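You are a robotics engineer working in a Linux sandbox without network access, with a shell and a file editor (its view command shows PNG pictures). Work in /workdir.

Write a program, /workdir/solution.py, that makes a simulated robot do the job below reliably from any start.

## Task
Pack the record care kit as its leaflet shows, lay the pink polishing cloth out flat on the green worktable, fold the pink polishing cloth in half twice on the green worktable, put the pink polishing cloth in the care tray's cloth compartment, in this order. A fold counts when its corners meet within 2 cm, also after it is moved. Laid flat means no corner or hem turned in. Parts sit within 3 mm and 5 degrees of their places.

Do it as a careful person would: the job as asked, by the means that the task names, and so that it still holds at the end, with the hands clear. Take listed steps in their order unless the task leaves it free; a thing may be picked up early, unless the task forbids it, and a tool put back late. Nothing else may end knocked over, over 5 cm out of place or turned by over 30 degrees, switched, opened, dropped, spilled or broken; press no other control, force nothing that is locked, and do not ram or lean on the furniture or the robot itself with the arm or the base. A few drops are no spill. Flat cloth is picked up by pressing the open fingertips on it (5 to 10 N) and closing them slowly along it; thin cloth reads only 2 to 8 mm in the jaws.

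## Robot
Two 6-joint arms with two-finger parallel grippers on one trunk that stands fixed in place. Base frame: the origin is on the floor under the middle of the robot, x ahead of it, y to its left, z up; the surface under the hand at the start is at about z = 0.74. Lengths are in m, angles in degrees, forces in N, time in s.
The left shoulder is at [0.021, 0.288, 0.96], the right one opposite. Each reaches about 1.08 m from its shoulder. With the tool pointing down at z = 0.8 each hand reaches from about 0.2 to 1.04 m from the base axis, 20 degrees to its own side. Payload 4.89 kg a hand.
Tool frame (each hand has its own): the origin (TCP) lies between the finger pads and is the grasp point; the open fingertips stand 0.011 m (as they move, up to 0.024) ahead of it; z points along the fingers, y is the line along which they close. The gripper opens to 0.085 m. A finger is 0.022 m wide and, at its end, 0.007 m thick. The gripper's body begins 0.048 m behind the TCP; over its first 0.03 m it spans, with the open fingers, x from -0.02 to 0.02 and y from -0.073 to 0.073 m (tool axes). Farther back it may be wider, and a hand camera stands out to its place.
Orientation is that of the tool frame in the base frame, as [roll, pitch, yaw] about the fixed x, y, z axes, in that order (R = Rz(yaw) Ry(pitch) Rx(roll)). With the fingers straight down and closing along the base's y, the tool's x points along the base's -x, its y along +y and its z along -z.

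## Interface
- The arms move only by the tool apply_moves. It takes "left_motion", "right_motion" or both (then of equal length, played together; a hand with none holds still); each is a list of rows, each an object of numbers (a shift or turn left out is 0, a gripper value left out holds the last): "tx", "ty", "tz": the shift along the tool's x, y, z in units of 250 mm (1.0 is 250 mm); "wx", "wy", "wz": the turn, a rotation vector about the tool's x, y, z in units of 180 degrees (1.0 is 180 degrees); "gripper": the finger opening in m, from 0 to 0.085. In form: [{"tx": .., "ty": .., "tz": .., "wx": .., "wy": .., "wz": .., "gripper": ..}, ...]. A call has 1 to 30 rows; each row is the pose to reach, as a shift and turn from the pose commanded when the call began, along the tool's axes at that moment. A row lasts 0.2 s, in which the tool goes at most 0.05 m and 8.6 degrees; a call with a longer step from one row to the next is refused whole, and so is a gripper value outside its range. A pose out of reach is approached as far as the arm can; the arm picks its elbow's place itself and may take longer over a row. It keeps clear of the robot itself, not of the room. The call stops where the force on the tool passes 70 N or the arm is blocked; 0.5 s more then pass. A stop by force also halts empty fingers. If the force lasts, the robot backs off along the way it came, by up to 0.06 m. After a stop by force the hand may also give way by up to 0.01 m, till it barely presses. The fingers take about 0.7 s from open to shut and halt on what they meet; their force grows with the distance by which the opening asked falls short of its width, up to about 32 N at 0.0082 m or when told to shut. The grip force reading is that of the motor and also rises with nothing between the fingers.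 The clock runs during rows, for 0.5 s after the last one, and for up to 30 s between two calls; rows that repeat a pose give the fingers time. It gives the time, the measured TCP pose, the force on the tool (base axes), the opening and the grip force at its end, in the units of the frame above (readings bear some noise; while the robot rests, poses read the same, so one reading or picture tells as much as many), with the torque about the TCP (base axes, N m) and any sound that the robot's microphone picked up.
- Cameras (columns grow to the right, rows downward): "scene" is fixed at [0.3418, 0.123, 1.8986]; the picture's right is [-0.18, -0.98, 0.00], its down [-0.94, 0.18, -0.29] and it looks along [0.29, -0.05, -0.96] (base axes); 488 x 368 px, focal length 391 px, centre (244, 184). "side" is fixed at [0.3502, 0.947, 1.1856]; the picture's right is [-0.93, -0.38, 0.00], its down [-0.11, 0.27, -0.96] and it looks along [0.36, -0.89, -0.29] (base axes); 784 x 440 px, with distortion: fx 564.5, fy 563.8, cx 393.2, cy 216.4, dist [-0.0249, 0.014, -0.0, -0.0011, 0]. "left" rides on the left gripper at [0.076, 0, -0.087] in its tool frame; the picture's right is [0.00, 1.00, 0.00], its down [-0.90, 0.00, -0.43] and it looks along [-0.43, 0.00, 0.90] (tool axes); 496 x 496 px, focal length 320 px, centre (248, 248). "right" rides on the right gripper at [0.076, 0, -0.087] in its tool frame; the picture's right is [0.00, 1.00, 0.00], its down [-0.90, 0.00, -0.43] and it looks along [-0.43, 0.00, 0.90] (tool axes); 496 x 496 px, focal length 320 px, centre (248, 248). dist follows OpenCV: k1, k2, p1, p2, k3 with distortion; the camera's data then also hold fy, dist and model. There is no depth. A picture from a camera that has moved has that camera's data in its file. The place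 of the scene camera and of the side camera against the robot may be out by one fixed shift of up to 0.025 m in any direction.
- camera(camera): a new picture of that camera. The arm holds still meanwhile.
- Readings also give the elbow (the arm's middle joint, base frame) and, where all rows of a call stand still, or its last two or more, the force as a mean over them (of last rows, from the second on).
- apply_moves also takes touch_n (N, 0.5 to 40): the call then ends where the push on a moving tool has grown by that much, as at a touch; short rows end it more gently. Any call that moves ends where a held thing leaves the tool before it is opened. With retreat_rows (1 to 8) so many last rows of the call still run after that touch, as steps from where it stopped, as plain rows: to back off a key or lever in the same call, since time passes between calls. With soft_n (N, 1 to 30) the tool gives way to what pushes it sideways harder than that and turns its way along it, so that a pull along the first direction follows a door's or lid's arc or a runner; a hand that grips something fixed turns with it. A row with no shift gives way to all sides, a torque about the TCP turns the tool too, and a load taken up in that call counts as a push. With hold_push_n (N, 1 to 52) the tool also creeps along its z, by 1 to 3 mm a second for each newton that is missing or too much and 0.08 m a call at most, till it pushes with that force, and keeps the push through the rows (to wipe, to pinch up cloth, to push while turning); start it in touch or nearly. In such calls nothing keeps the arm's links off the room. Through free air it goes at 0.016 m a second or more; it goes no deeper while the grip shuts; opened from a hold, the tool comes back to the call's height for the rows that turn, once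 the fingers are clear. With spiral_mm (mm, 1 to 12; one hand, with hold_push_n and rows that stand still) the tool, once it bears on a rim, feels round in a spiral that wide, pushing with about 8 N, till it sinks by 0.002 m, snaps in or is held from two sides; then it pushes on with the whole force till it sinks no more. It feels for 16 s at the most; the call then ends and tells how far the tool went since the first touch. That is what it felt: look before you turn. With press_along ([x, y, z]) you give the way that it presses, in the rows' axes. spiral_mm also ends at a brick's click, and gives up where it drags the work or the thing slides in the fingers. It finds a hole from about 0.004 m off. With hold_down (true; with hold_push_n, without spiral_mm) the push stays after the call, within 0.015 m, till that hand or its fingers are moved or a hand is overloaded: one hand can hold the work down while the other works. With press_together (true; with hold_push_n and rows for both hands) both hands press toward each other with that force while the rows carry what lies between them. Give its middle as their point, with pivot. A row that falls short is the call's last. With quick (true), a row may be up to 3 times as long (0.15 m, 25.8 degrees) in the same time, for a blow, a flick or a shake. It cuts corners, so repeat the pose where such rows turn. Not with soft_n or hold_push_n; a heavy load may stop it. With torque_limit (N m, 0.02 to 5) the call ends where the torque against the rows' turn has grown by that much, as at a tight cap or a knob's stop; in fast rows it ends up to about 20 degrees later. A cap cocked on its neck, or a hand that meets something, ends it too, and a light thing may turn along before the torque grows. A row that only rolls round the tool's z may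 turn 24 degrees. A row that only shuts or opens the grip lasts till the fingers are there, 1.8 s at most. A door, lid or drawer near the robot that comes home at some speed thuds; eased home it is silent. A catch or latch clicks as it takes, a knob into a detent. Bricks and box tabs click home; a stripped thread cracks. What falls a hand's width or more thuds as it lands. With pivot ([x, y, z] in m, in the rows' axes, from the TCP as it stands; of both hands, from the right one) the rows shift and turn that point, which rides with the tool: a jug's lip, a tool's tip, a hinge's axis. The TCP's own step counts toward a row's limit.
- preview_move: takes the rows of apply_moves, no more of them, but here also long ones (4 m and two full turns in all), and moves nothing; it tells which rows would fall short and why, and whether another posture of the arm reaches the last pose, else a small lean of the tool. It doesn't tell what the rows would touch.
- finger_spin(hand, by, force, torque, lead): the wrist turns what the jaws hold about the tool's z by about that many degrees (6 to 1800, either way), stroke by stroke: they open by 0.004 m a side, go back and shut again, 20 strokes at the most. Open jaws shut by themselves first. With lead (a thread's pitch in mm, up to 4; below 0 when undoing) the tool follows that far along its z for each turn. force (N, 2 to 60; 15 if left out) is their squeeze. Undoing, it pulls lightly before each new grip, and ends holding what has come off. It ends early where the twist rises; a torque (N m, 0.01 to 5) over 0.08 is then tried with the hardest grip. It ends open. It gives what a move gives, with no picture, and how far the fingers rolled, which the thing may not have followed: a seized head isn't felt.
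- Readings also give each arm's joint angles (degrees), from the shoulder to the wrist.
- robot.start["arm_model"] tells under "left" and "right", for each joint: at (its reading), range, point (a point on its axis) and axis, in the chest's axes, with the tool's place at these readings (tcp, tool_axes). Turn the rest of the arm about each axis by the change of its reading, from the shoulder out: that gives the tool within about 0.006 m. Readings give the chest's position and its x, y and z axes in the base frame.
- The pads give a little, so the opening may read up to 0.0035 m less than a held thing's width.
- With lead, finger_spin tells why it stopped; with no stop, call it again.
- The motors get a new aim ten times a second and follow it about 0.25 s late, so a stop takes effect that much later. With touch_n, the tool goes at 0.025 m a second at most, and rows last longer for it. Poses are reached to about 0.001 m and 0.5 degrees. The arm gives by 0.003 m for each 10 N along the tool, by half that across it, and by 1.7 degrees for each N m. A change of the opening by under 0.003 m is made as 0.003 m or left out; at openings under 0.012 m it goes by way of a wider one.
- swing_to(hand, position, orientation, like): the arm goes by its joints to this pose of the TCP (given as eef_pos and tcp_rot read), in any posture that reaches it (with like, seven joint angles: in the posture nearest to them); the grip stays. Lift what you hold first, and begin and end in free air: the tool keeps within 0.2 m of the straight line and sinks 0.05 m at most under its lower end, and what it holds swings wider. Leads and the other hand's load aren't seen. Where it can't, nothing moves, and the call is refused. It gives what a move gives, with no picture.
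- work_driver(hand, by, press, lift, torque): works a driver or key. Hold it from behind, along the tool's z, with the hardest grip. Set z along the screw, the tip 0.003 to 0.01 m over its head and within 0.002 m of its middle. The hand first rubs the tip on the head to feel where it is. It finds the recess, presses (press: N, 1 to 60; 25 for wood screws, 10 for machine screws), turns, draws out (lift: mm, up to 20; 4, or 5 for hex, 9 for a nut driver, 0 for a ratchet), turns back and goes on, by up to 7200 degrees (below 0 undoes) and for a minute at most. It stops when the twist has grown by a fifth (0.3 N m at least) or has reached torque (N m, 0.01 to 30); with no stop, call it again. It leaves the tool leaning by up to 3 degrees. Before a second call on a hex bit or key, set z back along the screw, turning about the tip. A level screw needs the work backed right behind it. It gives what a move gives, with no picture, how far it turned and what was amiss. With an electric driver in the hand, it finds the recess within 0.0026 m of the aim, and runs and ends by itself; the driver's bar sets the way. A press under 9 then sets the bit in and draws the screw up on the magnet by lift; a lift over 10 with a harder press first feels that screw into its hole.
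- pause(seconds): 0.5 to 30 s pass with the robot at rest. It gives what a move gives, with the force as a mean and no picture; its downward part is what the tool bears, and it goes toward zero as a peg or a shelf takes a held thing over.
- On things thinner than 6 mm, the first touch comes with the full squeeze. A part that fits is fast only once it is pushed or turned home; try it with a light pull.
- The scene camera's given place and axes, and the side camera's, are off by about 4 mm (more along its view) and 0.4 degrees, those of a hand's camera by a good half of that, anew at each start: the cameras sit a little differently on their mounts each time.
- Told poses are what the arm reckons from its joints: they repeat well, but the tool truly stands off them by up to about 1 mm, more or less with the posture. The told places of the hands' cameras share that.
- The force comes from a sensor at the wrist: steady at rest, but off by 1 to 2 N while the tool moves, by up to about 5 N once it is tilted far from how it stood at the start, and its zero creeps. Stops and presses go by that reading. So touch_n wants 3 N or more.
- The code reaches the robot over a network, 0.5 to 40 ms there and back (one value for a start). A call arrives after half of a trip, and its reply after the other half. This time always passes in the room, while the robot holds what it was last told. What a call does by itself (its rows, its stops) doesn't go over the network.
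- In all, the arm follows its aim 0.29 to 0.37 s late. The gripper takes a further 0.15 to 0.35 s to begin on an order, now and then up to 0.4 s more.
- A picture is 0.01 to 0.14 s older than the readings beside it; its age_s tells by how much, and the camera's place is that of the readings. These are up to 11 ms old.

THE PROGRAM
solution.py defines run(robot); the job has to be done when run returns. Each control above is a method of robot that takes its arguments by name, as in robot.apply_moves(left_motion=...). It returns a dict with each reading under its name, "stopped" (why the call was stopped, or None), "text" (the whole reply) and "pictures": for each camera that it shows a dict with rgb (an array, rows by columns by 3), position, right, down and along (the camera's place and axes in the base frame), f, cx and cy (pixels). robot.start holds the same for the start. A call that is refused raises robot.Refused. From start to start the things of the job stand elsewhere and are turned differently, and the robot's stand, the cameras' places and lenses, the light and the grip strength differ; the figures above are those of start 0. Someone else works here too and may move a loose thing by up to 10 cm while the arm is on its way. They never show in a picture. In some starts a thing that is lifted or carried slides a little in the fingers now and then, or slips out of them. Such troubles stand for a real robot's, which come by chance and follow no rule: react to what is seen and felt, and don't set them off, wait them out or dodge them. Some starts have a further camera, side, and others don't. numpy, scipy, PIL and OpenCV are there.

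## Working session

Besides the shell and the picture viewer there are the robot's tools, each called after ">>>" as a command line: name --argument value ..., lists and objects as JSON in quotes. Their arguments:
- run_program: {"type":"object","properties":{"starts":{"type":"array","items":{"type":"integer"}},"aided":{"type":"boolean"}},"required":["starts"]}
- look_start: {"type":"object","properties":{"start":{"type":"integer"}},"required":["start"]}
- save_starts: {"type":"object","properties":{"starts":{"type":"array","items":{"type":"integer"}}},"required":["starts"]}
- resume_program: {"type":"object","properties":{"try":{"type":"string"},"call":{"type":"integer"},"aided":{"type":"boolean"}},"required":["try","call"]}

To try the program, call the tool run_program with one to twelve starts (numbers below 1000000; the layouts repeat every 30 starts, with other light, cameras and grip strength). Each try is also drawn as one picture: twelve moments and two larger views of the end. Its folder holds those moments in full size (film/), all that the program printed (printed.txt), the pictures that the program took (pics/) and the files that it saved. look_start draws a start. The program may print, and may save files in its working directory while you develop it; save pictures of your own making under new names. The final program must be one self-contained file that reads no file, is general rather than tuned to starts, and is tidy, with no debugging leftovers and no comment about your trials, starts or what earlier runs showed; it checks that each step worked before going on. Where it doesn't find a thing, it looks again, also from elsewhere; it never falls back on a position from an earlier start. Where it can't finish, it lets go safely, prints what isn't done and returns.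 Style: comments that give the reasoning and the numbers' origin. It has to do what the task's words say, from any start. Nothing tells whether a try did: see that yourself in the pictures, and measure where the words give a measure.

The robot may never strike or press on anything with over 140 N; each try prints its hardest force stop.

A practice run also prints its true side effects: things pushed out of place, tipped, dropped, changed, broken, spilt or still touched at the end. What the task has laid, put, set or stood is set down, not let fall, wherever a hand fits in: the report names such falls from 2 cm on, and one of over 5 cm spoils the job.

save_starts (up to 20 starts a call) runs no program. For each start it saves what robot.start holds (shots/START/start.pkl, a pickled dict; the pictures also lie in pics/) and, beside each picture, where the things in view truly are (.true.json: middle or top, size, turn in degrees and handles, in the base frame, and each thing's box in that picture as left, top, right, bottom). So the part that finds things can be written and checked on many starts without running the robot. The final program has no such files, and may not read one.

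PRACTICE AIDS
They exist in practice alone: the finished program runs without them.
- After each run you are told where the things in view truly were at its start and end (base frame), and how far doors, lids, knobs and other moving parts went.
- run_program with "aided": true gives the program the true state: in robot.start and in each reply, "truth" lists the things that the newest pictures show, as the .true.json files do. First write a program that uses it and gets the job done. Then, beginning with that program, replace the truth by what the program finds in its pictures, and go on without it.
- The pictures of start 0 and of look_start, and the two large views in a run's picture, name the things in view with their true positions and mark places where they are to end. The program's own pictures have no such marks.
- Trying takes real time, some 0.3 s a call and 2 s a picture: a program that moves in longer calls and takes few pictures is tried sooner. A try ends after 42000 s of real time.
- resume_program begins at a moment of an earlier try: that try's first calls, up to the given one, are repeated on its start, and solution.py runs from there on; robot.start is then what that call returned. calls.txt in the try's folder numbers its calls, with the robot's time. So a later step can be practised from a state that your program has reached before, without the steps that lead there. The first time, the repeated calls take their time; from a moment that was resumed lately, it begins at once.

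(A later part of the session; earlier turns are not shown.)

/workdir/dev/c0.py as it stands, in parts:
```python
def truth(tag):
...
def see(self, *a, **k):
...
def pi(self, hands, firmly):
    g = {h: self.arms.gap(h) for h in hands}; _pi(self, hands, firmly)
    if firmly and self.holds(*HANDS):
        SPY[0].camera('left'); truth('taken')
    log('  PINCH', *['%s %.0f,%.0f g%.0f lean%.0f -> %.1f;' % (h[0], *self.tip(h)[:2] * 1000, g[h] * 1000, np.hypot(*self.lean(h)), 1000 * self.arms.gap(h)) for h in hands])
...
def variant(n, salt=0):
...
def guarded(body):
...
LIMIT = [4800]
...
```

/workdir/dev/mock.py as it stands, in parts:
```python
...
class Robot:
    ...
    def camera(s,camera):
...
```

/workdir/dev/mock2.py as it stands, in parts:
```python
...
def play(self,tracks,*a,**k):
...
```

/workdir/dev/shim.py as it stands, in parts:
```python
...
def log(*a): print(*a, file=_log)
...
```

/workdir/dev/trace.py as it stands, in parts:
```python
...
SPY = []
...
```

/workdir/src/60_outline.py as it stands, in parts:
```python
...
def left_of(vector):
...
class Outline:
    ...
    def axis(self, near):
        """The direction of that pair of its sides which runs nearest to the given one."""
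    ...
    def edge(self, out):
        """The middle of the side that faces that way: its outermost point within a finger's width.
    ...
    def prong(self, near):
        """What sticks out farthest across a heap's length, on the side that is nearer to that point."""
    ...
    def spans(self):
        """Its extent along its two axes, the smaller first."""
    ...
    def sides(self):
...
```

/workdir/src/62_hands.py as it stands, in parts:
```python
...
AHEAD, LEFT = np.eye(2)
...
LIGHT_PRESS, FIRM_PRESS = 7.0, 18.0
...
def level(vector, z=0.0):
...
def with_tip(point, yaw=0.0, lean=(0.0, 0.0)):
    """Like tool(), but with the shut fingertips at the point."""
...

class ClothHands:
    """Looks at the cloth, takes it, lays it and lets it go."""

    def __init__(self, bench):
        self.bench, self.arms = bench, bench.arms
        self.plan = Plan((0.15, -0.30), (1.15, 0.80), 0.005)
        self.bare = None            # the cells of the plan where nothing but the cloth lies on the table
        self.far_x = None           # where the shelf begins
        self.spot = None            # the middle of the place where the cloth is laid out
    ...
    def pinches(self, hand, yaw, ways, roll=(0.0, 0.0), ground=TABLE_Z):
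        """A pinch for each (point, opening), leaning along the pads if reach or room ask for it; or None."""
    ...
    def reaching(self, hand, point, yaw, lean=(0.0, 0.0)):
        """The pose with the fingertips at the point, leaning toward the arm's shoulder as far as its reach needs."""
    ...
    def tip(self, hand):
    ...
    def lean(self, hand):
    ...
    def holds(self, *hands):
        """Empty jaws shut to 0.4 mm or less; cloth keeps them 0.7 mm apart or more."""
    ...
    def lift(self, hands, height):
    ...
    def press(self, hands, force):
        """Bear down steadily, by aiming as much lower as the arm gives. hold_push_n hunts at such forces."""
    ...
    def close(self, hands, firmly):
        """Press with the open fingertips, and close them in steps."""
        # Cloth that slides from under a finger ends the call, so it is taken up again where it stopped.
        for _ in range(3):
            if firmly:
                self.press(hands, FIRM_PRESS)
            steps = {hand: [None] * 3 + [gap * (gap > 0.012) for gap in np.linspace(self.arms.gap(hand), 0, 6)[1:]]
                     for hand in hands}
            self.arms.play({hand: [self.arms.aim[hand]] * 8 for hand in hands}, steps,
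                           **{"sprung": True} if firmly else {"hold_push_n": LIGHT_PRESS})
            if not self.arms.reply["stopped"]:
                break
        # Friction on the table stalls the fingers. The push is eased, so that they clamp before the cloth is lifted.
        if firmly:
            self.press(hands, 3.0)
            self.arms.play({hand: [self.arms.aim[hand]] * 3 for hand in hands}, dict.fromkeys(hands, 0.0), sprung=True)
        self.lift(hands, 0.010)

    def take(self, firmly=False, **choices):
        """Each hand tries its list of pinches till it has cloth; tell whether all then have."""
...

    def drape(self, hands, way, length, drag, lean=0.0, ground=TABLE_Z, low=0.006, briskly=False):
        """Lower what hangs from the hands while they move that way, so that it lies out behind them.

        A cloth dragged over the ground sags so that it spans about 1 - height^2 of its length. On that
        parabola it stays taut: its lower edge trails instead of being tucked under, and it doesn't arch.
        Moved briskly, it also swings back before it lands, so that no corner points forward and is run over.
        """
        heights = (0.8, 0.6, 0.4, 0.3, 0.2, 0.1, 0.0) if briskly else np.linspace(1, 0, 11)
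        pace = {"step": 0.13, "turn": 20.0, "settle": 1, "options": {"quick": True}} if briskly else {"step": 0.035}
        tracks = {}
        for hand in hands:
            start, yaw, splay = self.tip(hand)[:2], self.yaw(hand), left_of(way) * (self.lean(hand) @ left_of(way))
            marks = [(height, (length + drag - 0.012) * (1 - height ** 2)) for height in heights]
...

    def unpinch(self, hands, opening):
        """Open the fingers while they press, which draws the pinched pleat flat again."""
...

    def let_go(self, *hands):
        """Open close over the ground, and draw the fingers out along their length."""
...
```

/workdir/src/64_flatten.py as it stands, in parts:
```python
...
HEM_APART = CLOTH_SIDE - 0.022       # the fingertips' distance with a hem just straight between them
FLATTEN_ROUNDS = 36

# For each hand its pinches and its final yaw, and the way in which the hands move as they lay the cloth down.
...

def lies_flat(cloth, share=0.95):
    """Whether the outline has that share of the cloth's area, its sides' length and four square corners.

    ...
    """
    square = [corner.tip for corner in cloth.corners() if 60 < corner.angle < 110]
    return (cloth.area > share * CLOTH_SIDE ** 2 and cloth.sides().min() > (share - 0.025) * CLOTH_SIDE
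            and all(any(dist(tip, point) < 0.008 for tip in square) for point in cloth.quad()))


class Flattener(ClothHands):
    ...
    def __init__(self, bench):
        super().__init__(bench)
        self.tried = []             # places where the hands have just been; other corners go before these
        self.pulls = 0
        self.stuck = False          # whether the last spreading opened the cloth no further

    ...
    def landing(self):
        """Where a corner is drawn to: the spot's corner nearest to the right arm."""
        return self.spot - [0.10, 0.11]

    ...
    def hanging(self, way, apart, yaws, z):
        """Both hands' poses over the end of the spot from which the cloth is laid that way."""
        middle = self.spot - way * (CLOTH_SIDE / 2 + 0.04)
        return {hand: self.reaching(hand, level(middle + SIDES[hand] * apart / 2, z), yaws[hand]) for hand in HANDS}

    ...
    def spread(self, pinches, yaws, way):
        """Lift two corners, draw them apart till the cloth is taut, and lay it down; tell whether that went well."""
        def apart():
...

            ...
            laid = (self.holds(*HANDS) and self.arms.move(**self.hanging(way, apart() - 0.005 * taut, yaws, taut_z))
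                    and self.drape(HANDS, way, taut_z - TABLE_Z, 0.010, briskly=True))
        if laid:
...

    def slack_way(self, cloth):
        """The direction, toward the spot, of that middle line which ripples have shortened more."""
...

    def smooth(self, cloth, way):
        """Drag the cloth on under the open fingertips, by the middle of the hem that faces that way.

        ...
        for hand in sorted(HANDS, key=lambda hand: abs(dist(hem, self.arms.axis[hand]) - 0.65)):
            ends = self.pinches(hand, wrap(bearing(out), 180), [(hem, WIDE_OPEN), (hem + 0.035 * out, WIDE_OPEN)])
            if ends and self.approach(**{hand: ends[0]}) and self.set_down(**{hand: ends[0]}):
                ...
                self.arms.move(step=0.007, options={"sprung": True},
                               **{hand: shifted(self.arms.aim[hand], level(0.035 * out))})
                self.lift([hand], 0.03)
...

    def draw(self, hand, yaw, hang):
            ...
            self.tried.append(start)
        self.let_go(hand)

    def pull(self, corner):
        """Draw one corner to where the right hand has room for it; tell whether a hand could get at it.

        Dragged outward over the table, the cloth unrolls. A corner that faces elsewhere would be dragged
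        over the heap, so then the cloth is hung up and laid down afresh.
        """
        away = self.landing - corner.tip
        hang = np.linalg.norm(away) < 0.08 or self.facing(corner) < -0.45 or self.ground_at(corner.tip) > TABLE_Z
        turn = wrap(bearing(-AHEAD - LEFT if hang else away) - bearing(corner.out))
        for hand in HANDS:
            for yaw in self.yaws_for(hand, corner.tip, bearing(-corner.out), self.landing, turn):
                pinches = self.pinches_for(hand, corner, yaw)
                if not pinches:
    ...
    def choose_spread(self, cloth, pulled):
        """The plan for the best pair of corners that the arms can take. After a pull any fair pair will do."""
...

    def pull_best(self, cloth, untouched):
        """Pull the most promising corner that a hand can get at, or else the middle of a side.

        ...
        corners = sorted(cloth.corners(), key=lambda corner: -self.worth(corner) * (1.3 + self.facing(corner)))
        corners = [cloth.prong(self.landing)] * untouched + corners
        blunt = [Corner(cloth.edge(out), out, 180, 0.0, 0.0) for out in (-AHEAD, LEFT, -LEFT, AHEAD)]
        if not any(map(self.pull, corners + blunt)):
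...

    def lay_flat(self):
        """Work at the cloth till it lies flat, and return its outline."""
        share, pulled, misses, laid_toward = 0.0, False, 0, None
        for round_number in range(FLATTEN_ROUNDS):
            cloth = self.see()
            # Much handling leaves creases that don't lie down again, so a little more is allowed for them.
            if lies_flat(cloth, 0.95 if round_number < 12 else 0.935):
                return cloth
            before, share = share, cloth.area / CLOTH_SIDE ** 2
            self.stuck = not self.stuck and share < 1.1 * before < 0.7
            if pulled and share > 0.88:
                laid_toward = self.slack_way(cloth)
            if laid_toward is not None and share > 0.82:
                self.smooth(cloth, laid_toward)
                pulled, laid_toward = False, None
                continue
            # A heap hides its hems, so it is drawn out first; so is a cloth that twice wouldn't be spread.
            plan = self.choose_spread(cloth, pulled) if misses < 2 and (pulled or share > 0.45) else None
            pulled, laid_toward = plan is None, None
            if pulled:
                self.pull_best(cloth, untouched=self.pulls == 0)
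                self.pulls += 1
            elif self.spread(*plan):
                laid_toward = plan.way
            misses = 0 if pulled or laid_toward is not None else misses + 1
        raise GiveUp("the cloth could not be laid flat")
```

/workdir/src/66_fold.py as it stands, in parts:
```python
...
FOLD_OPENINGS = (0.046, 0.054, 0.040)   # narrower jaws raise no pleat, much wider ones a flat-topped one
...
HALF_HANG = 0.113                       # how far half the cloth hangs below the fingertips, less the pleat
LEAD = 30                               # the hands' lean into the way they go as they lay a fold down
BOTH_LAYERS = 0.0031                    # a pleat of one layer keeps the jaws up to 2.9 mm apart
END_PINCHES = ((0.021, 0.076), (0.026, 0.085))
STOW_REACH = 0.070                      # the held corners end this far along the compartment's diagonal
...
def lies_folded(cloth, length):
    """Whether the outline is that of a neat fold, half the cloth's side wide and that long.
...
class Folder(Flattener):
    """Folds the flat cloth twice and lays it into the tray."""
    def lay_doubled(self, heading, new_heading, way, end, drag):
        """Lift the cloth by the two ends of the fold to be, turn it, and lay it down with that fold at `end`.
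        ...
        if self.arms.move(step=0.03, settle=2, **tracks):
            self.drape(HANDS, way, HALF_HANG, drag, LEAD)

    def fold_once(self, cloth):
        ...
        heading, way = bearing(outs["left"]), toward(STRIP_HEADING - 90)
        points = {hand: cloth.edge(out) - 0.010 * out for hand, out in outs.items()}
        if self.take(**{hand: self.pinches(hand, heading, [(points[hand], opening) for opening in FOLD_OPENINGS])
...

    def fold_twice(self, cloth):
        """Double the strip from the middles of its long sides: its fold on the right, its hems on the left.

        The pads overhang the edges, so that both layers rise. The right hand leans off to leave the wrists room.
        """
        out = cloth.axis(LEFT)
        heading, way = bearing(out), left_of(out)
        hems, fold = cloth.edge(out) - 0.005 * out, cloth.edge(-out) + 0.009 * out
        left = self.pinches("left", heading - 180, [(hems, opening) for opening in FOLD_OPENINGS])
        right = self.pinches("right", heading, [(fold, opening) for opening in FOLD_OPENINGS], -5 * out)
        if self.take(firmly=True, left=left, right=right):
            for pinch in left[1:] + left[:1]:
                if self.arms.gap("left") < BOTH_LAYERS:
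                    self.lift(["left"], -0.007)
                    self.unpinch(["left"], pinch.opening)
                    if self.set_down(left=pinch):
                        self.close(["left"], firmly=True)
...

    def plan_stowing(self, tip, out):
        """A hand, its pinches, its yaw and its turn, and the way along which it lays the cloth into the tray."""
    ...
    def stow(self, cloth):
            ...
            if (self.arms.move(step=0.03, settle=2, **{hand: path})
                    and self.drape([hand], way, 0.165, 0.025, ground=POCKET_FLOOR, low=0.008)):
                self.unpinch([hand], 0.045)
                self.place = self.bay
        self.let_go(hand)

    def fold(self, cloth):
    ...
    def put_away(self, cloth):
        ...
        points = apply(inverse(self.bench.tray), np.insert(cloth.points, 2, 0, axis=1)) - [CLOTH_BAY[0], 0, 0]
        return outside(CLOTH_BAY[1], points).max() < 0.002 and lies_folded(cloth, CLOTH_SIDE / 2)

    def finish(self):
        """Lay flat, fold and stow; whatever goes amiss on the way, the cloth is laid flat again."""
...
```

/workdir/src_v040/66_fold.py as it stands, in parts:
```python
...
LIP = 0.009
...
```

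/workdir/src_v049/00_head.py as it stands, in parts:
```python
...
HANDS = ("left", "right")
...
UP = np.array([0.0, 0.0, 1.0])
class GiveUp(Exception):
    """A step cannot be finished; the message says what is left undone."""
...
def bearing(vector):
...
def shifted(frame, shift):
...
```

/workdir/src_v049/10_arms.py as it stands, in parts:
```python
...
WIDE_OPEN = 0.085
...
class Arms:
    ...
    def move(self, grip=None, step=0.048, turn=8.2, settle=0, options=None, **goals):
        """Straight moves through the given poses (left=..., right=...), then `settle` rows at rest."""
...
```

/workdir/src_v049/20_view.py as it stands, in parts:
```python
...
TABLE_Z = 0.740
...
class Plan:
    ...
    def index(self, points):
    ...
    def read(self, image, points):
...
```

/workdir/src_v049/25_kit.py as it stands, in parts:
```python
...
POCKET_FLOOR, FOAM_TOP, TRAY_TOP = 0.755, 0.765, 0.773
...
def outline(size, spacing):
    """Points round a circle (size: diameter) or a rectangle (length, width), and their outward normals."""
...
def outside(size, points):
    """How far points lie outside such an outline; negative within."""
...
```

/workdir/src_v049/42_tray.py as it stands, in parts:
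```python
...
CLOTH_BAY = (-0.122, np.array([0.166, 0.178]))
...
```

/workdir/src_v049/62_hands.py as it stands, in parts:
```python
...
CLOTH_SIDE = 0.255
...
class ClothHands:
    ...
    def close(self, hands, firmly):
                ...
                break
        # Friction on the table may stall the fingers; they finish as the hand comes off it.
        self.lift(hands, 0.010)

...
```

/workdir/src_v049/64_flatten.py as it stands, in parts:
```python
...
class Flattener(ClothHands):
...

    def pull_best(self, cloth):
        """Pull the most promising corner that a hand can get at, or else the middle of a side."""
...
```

View /tmp/m.png

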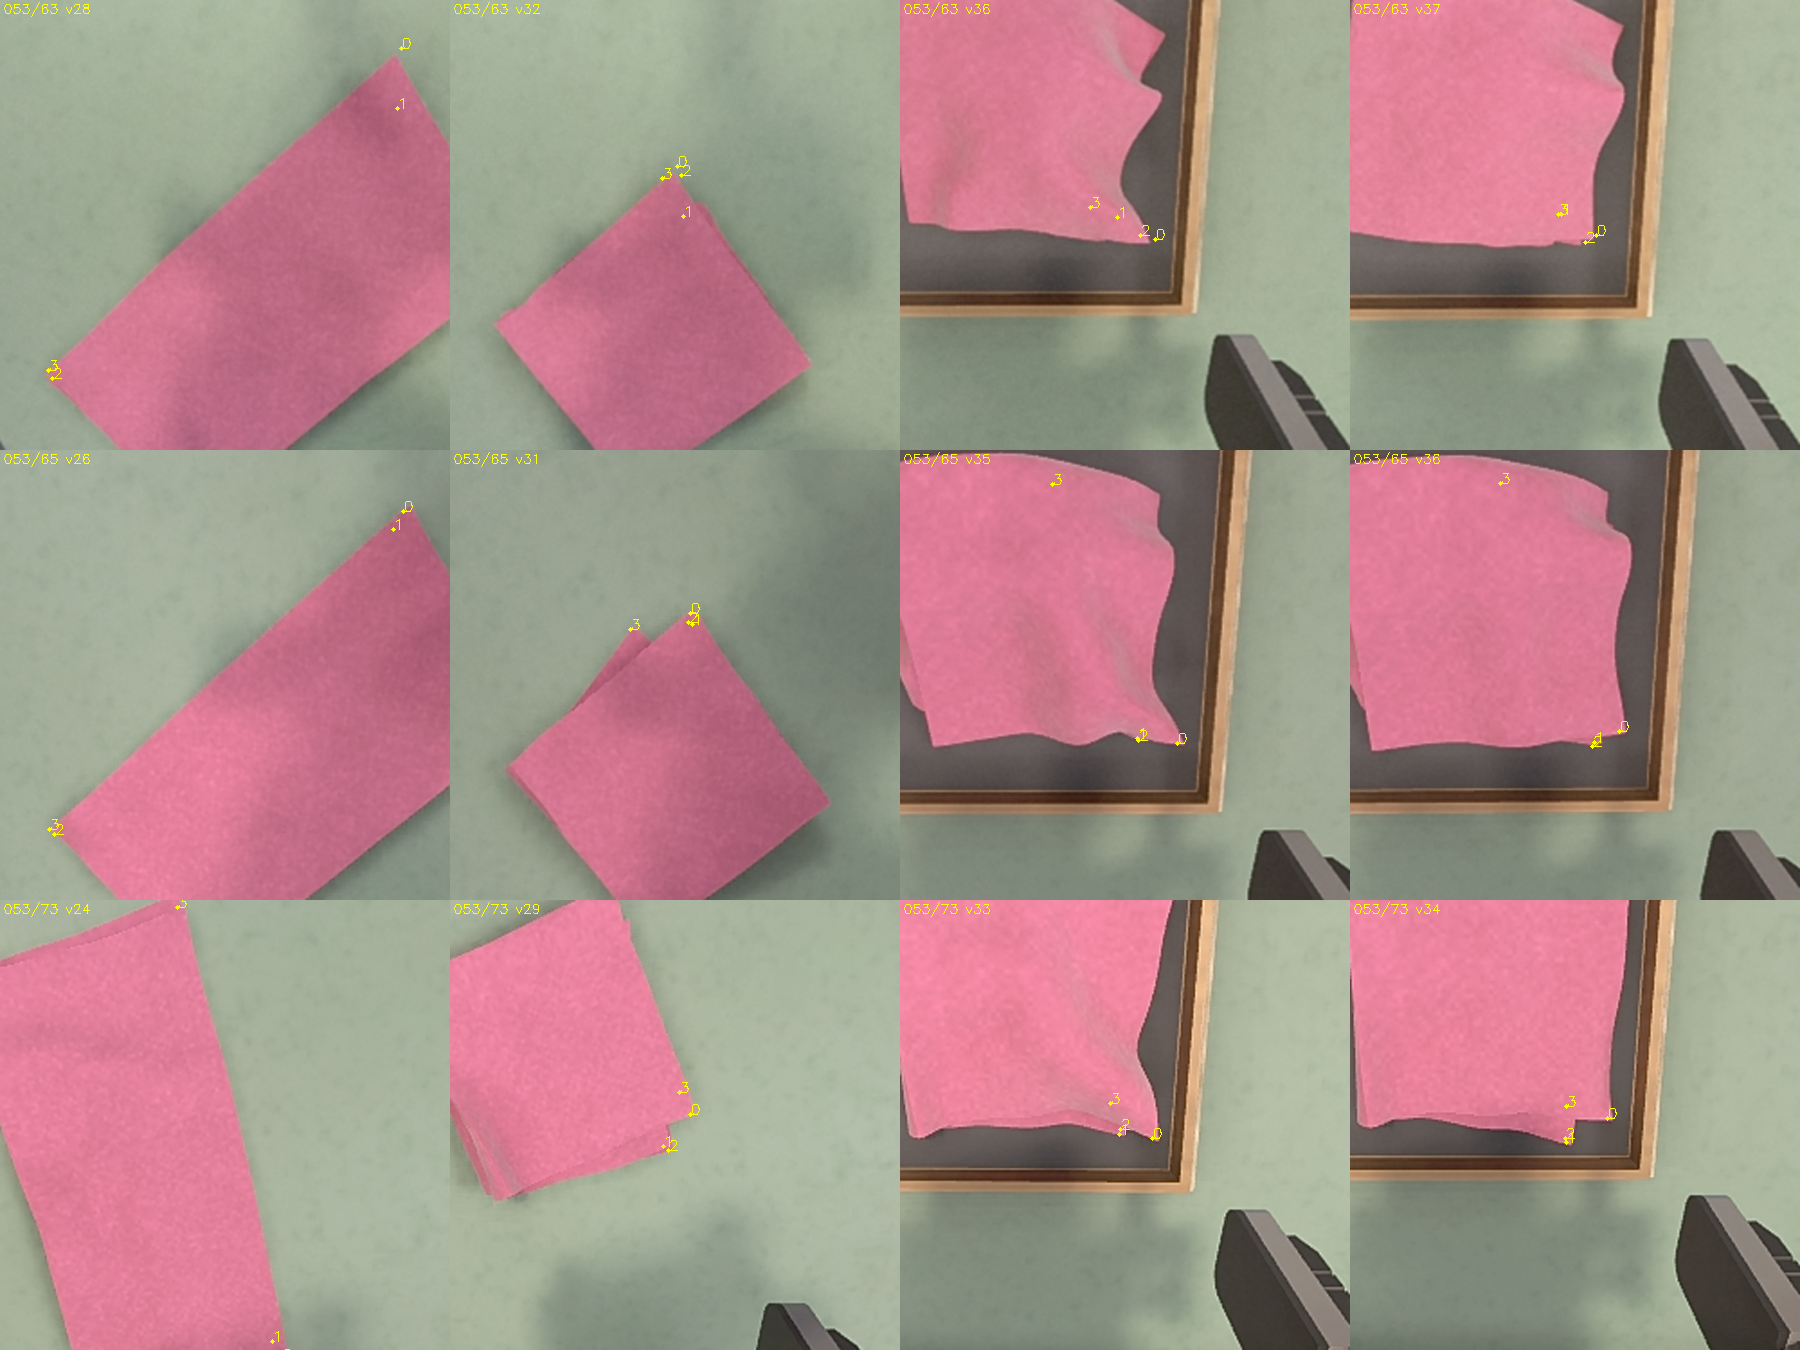

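```bash
cd /workdir; python - <<'E'
def sub(f,a,b):
    s=open(f).read(); assert s.count(a)==1,(f,a,s.count(a)); open(f,'w').write(s.replace(a,b))
f='src/62_hands.py'
s=open(f).read(); a=s.index('    def drape('); b=s.index('    def unpinch(')
s=s[:a]+'''    def drape(self, hands, way, marks, lean=0.0, ground=TABLE_Z, **pace):
        """Lower what hangs from the hands while they move that way, so that it lies out behind them.

        The marks give the fingertips' height over the ground and the way they have gone by then.
        """
        tracks = {}
        for hand in hands:
            start, yaw, splay = self.tip(hand)[:2], self.yaw(hand), left_of(way) * (self.lean(hand) @ left_of(way))
            tracks[hand] = [self.reaching(hand, level(start + way * run, ground + height), yaw, splay + lean * way)
                            for height, run in marks]
        return self.arms.move(**{"step": 0.035, **pace}, **tracks) and self.holds(*hands)

'''+s[b:]
open(f,'w').write(s)
sub(f,'''class ClothHands:''','''def trailing(length, drag, low=0.006):
    """Marks for laying down a cloth that hangs that far, and dragging it on by that much.

    A cloth dragged over the ground sags so that it spans about 1 - height^2 of its length. On that
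    parabola it stays taut: its lower edge trails instead of being tucked under, and it doesn't arch.
    """
    return [(low + (length - low) * height, (length + drag - 0.012) * (1 - height ** 2))
            for height in np.linspace(1, 0, 11)] + [(low, length + drag)]


class ClothHands:''')
sub(f,'''        # Friction on the table stalls the fingers. The push is eased, so that they clamp before the cloth is lifted.
        if firmly:
            self.press(hands, 3.0)
            self.arms.play({hand: [self.arms.aim[hand]] * 3 for hand in hands}, dict.fromkeys(hands, 0.0), sprung=True)
''','''        # Friction on the table may stall the fingers; they finish as the hand comes off it.
''')
f='src/64_flatten.py'
sub(f,'self.drape(HANDS, way, taut_z - TABLE_Z, 0.010, briskly=True))','self.drape(HANDS, way, SWEEP, step=0.13, turn=20.0, settle=1, options={"quick": True}))')
sub(f,'FLATTEN_ROUNDS = 36\n','''# The hands' heights and ways as they lay the spread cloth down, one pair a row. They start briskly, so that the
# lower corners swing back before they land and aren't run over; they end slowly, so that the cloth isn't thrown.
SWEEP = ((0.225, 0.085), (0.175, 0.165), (0.125, 0.215), (0.100, 0.242), (0.075, 0.266), (0.050, 0.287),
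         (0.025, 0.304), (0.006, 0.317), (0.006, 0.330))
FLATTEN_ROUNDS = 36
''')
sub(f,'middle = self.spot - way * (CLOTH_SIDE / 2 + 0.04)','middle = self.spot + 0.015 * AHEAD - way * (CLOTH_SIDE / 2 + 0.055)')
sub(f,'self.spot - [0.10, 0.11]','self.spot - [0.10, 0.09]')
sub(f,'cloth.sides().min() > (share - 0.025) * CLOTH_SIDE','cloth.sides().min() > (share - 0.005) * CLOTH_SIDE')
sub(f,'lies_flat(cloth, 0.95 if round_number < 12 else 0.935)','lies_flat(cloth, np.interp(round_number, (5, 14), (0.955, 0.93)))')
sub(f,'def lies_flat(cloth, share=0.95)','def lies_flat(cloth, share=0.955)')
sub(f,'''    def smooth(self, cloth, way):''','''    def smooth(self, cloth, way, length=0.035):''')
sub(f,'(hem + 0.035 * out, WIDE_OPEN)','(hem + length * out, WIDE_OPEN)')
sub(f,'level(0.035 * out))})','level(length * out))})')
s=open(f).read(); a=s.index('    def lay_flat(')
s=s[:a]+'''    def lay_flat(self):
        """Work at the cloth till it lies flat, and return its outline."""
        share, misses, last, laid_toward = 0.0, 0, None, None
        for round_number in range(FLATTEN_ROUNDS):
            cloth = self.see()
            # Much handling leaves creases that don't lie down again, so a little more is allowed for them.
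            if lies_flat(cloth, np.interp(round_number, (5, 14), (0.955, 0.93))):
                return cloth
            before, share = share, cloth.area / CLOTH_SIDE ** 2
            self.stuck = not self.stuck and share < 1.1 * before < 0.7
            # Hands and fingers need 25 mm of bare table round a corner, so an open cloth is kept off the board.
            crowding = self.spot[1] - CLOTH_SIDE / 2 - cloth.points[:, 1].min()
            if last == "spread" and share > 0.82 or last == "pull" and share > 0.88:
                self.smooth(cloth, laid_toward if last == "spread" else self.slack_way(cloth))
                last = "smooth"
                continue
            if last != "shift" and share > 0.6 and 0.012 < crowding < 0.07:
                self.smooth(cloth, LEFT, crowding + 0.015)
                last = "shift"
                continue
            # A heap hides its hems, so it is drawn out first; so is a cloth that twice wouldn't be spread.
            pulled = last in ("pull", "shift")
            plan = self.choose_spread(cloth, pulled) if misses < 2 and (pulled or share > 0.45) else None
            if plan is None:
                self.pull_best(cloth)
                misses, last = 0, "pull"
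            elif self.spread(*plan):
                misses, last, laid_toward = 0, "spread", plan.way
            else:
                misses, last = misses + 1, "miss"
        raise GiveUp("the cloth could not be laid flat")


'''
open(f,'w').write(s)
sub(f,'def pull_best(self, cloth, untouched):','def pull_best(self, cloth):')
sub(f,'''        corners = [cloth.prong(self.landing)] * untouched + corners
''','''        if self.untouched:
            corners, self.untouched = [cloth.prong(self.landing)] + corners, False
''')
sub(f,'        self.pulls = 0\n','        self.untouched = True       # whether the cloth still lies as it was found\n')
f='src/66_fold.py'
sub(f,'self.drape(HANDS, way, HALF_HANG, drag, LEAD)','self.drape(HANDS, way, trailing(HALF_HANG, drag), LEAD)')
sub(f,'self.drape([hand], way, 0.165, 0.025, ground=POCKET_FLOOR, low=0.008)','self.drape([hand], way, trailing(0.165, 0.025, low=0.008), ground=POCKET_FLOOR)')
sub(f,'BOTH_LAYERS = 0.0031                    # a pleat of one layer keeps the jaws up to 2.9 mm apart\n','LIP = 0.008                             # the first fold leaves the lower layer that much wider than the upper\nFIRMLY = True\n')
sub(f,'points = {hand: cloth.edge(out) - 0.010 * out for hand, out in outs.items()}','points = {hand: cloth.edge(out) - 0.010 * out + LIP / 2 * left_of(outs["left"]) for hand, out in outs.items()}')
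s=open(f).read(); a=s.index('    def fold_twice('); b=s.index('    def plan_stowing(')
s=s[:a]+'''    def fold_twice(self, cloth):
        """Double the strip from the middles of its long sides: its fold on the right, its hems on the left.

        A pinch is sure only of the layer that it touches. So the left hand leans outward, till its pads bear
        on the lower layer's lip; the upper layer then rides on the pleat. The right one's pads overhang the fold.
        """
        out = cloth.axis(LEFT)
        heading, way = bearing(out), left_of(out)
        hems, fold = cloth.edge(out) - 0.008 * out, cloth.edge(-out) + 0.009 * out
        left = self.pinches("left", heading - 180, [(hems, opening) for opening in FOLD_OPENINGS], 9 * out)
        right = self.pinches("right", heading, [(fold, opening) for opening in FOLD_OPENINGS], -5 * out)
        if self.take(firmly=FIRMLY, left=left, right=right):
            self.lay_doubled(heading, heading, way, self.spot + 0.075 * way, drag=0.125)
        self.let_go(*HANDS)

'''+s[b:]
open(f,'w').write(s)
sub(f,'''                self.place = self.bay
        self.let_go(hand)
''','''                self.let_go(hand)
                self.press_flat(hand, self.bay + (STOW_REACH - 0.015) * way)
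                self.place = self.bay
                return
        self.let_go(hand)

    def press_flat(self, hand, point):
        """Press down the pleat that the pinch has left standing; it holds the corners apart."""
        over = with_tip(level(point, POCKET_FLOOR + 0.009), self.yaw(hand))
        if (self.arms.move(grip={hand: 0.0}, settle=4, **{hand: shifted(over, 0.055 * UP)})
                and self.arms.move(step=0.015, settle=1, **{hand: over})):
            self.arms.play({hand: [self.arms.aim[hand]] * 8}, hold_push_n=LIGHT_PRESS)
        self.lift([hand], 0.05)
''')
sub(f,'''        return outside(CLOTH_BAY[1], points).max() < 0.002 and lies_folded(cloth, CLOTH_SIDE / 2)''','''        # Laying it down leaves a wave or two in it, so its outline is less even than on the table.
        return outside(CLOTH_BAY[1], points).max() < 0.002 and abs(cloth.spans() - CLOTH_SIDE / 2).max() < 0.027''')
f='dev/c0.py'
sub(f,"    if firmly and self.holds(*HANDS):","    if SPY[0].tag.startswith('fold_twice') and self.holds(*HANDS):")
sub(f,"SPY[0].camera('left'); truth('taken')","self.lift(HANDS, 0.02); SPY[0].camera('left'); truth('taken')")
E
cat > dev/c3.py <<'E'
LIMIT[0] = 2300
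_pf = Folder.press_flat
def pf(self, *a): SPY[0].camera('scene'); truth('before'); _pf(self, *a)
Folder.press_flat = pf
def body(r, f):
    global LIP, FIRMLY
    v = variant(4); LIP, FIRMLY = (0.007, 0.011)[v % 2], v >= 2
    log('VAR', LIP, FIRMLY)
    f.survey = lambda: None
    f.finish()
run = guarded(body)
E
dev/build.sh dev/c0.py dev/c3.py; for n in 0 12 13; do python dev/mock2.py $n; grep -E "CRASH|GIVEUP|DONE|OVERS|^> |Error|VAR" /tmp/mock/log.txt | cut -c1-60| tr '\n' ';'; done; sed -n '/> fold_once/,/> fold_twice/p' /tmp/mock/log.txt | grep -E "PINCH|quick|OUT" | cut -c1-200 | head; grep -B2 "> fold_once" /tmp/mock/log.txt | cut -c1-200;  sed -n '/> stow/,$p' /tmp/mock/log.txt | tail -22 | cut -c1-150
```

```text
0 sim time 197 max stretch 0.98
VAR 0.007 False;> lay_flat ;> pull ([0.701 0.235],[-0.992 -0.126],90.61,0.8625,0);> draw left,29.53,False;> spread {left,right},{left,right},[1. 0.];> smooth [1. 0.];> spread {left,right},{left,right},[1. 0.];> smooth [1. 0.];> fold_once ;> fold_twice ;> put_away ;> stow ;DONE;12 sim time 199 max stretch 0.981
VAR 0.007 True;> lay_flat ;> pull ([0.474 0.373],[-1.    -0.017],90.69,0.864,0.556);> draw left,88.92,False;> spread {left,right},{left,right},[-1. -0.];> smooth [-1. -0.];> spread {left,right},{left,right},[1. 0.];> smooth [1. 0.];> fold_once ;> fold_twice ;> put_away ;> stow ;DONE;13 sim time 189 max stretch 0.969
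VAR 0.007 False;> lay_flat ;> pull ([0.58 0.27],[-0.995  0.095],90.41,0.8646,0.6);> draw left,64.51,False;> spread {left,right},{left,right},[1. 0.];> smooth [1. 0.];> spread {left,right},{left,right},[-1. -0.];> smooth [-1. -0.];> fold_once ;> fold_twice ;> put_away ;> stow ;DONE; [87] apply 12 {'quick': True} real 0/1 t 111.9  ('l', [0.5767, 0.3481, 0.9214], [180.0, -0.0, -90.1], [0, 0, 0.0], 0.05) ('r', [0.5763, -0.048, 0.9214], [-180.0, 0.0, -90.2], [0, 0, 0.0], 0.085) 
 [88] apply 3 {'quick': True} real 0/1 t 113.0  ('l', [0.5768, 0.2681, 0.8614], [180.0, -0.0, -90.1], [0, 0, 0.0], 0.046) ('r', [0.5764, 0.032, 0.8615], [-180.0, 0.0, -90.2], [0, 0, 0.0], 0.046) 
  PINCH l 577,268 g46 lean0 -> 1.6; r 576,32 g46 lean0 -> 1.6;
 [100] apply 10 {'quick': True} real 0/1 t 131.6  ('l', [0.4199, 0.62, 1.0201], [-180.0, -0.0, -180.0], [0, 0, 0.0], 0.022) 
 [101] apply 4 {'quick': True} real 0/1 t 132.9  ('r', [0.6235, 0.1597, 0.979], [-180.0, -12.0, -180.0], [0, 0, 0.0], 0.085) 
  OUT sides [129. 257. 129. 257.] span [129. 256.] area 0.505  True 437,188:0.88- 470,64:0.88- 718,131:0.87- 684,255:0.87-
  OUT sides [255. 256. 258. 255.] span [256. 257.] area 1.006 FLAT True 708,277:0.87- 453,278:0.87- 708,22:0.85- 452,23:0.84-
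< lay_flat  -> .
> fold_once 
 [132] pic v024 scene stow:
CLOTH letgo 685,404,1 703,303,1 764,221,1 580,271,1 open 0.33 top 59 d 103 102 191 169 x 199 127
 [133] apply 1  real 0/1 t 178.3  ('r', [0.6767, -0.0784, 0.7846], [180.0, -0.0, -135.0], [0, 0, 0.0], 0.045) 
 [134] apply 3  real 0/1 t 179.4  ('r', [0.6768, -0.0784, 0.8346], [180.0, -0.0, -135.0], [0, 0, 0.0], 0.045) 
 [135] pic v025 scene stow:
CLOTH before 685,404,1 703,303,1 764,221,1 580,271,1 open 0.33 top 59 d 103 102 191 169 x 199 127
 [136] apply 5  real 0/1 t 180.9  ('r', [0.6659, -0.0891, 0.843], [180.0, -0.0, -135.0], [0, 0, 0.0], 0.0016) 
 [137] apply 5  real 0/1 t 182.4  ('r', [0.6659, -0.0892, 0.788], [180.0, -0.0, -135.0], [0, 0, 0.0], 0.0016) 
 [138] apply 8 {'hold_push_n': 7.0} real 0/1 t 184.5  ('r', [0.6659, -0.0892, 0.788], [180.0, -0.0, -135.0], [0, 0, 0.0], 0.0016) 
 [139] apply 3  real 0/1 t 185.6  ('r', [0.6659, -0.0892, 0.838], [180.0, -0.0, -135.0], [0, 0, 0.0], 0.0016) 
< stow  -> None
 [140] apply 2  real 0/1 t 186.5  ('r', [0.666, -0.0891, 0.89], [180.0, -0.0, -135.0], [0, 0, 0.0], 0.0016) 
 [141] apply 4 {'quick': True} real 0/1 t 187.8  ('r', [0.6743, -0.128, 0.9391], [-180.0, -12.0, -180.0], [0, 0, 0.0], 0.085) 
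 [142] pic v026 right put_away:
CLOTH see 685,404,1 703,303,1 764,221,1 580,271,1 open 0.33 top 59 d 103 102 191 169 x 199 127
  OUT sides [129. 129. 129. 129.] span [129. 129.] area 0.252  True 563,-192:0.88- 563,-64:0.88- 691,-192:0.88- 691,-64:0.88-
 [143] apply 3 {'quick': True} real 0/1 t 188.9  ('r', [0.6726, -0.25, 0.9991], [-180.0, -12.0, -180.0], [0, 0, 0.0], 0.085) 
 [144] pic v027 right put_away:
< put_away  -> True
DONE
 [145] pic v028 scene 
CLOTH end 685,404,1 703,303,1 764,221,1 580,271,1 open 0.33 top 59 d 103 102 191 169 x 199 127
```

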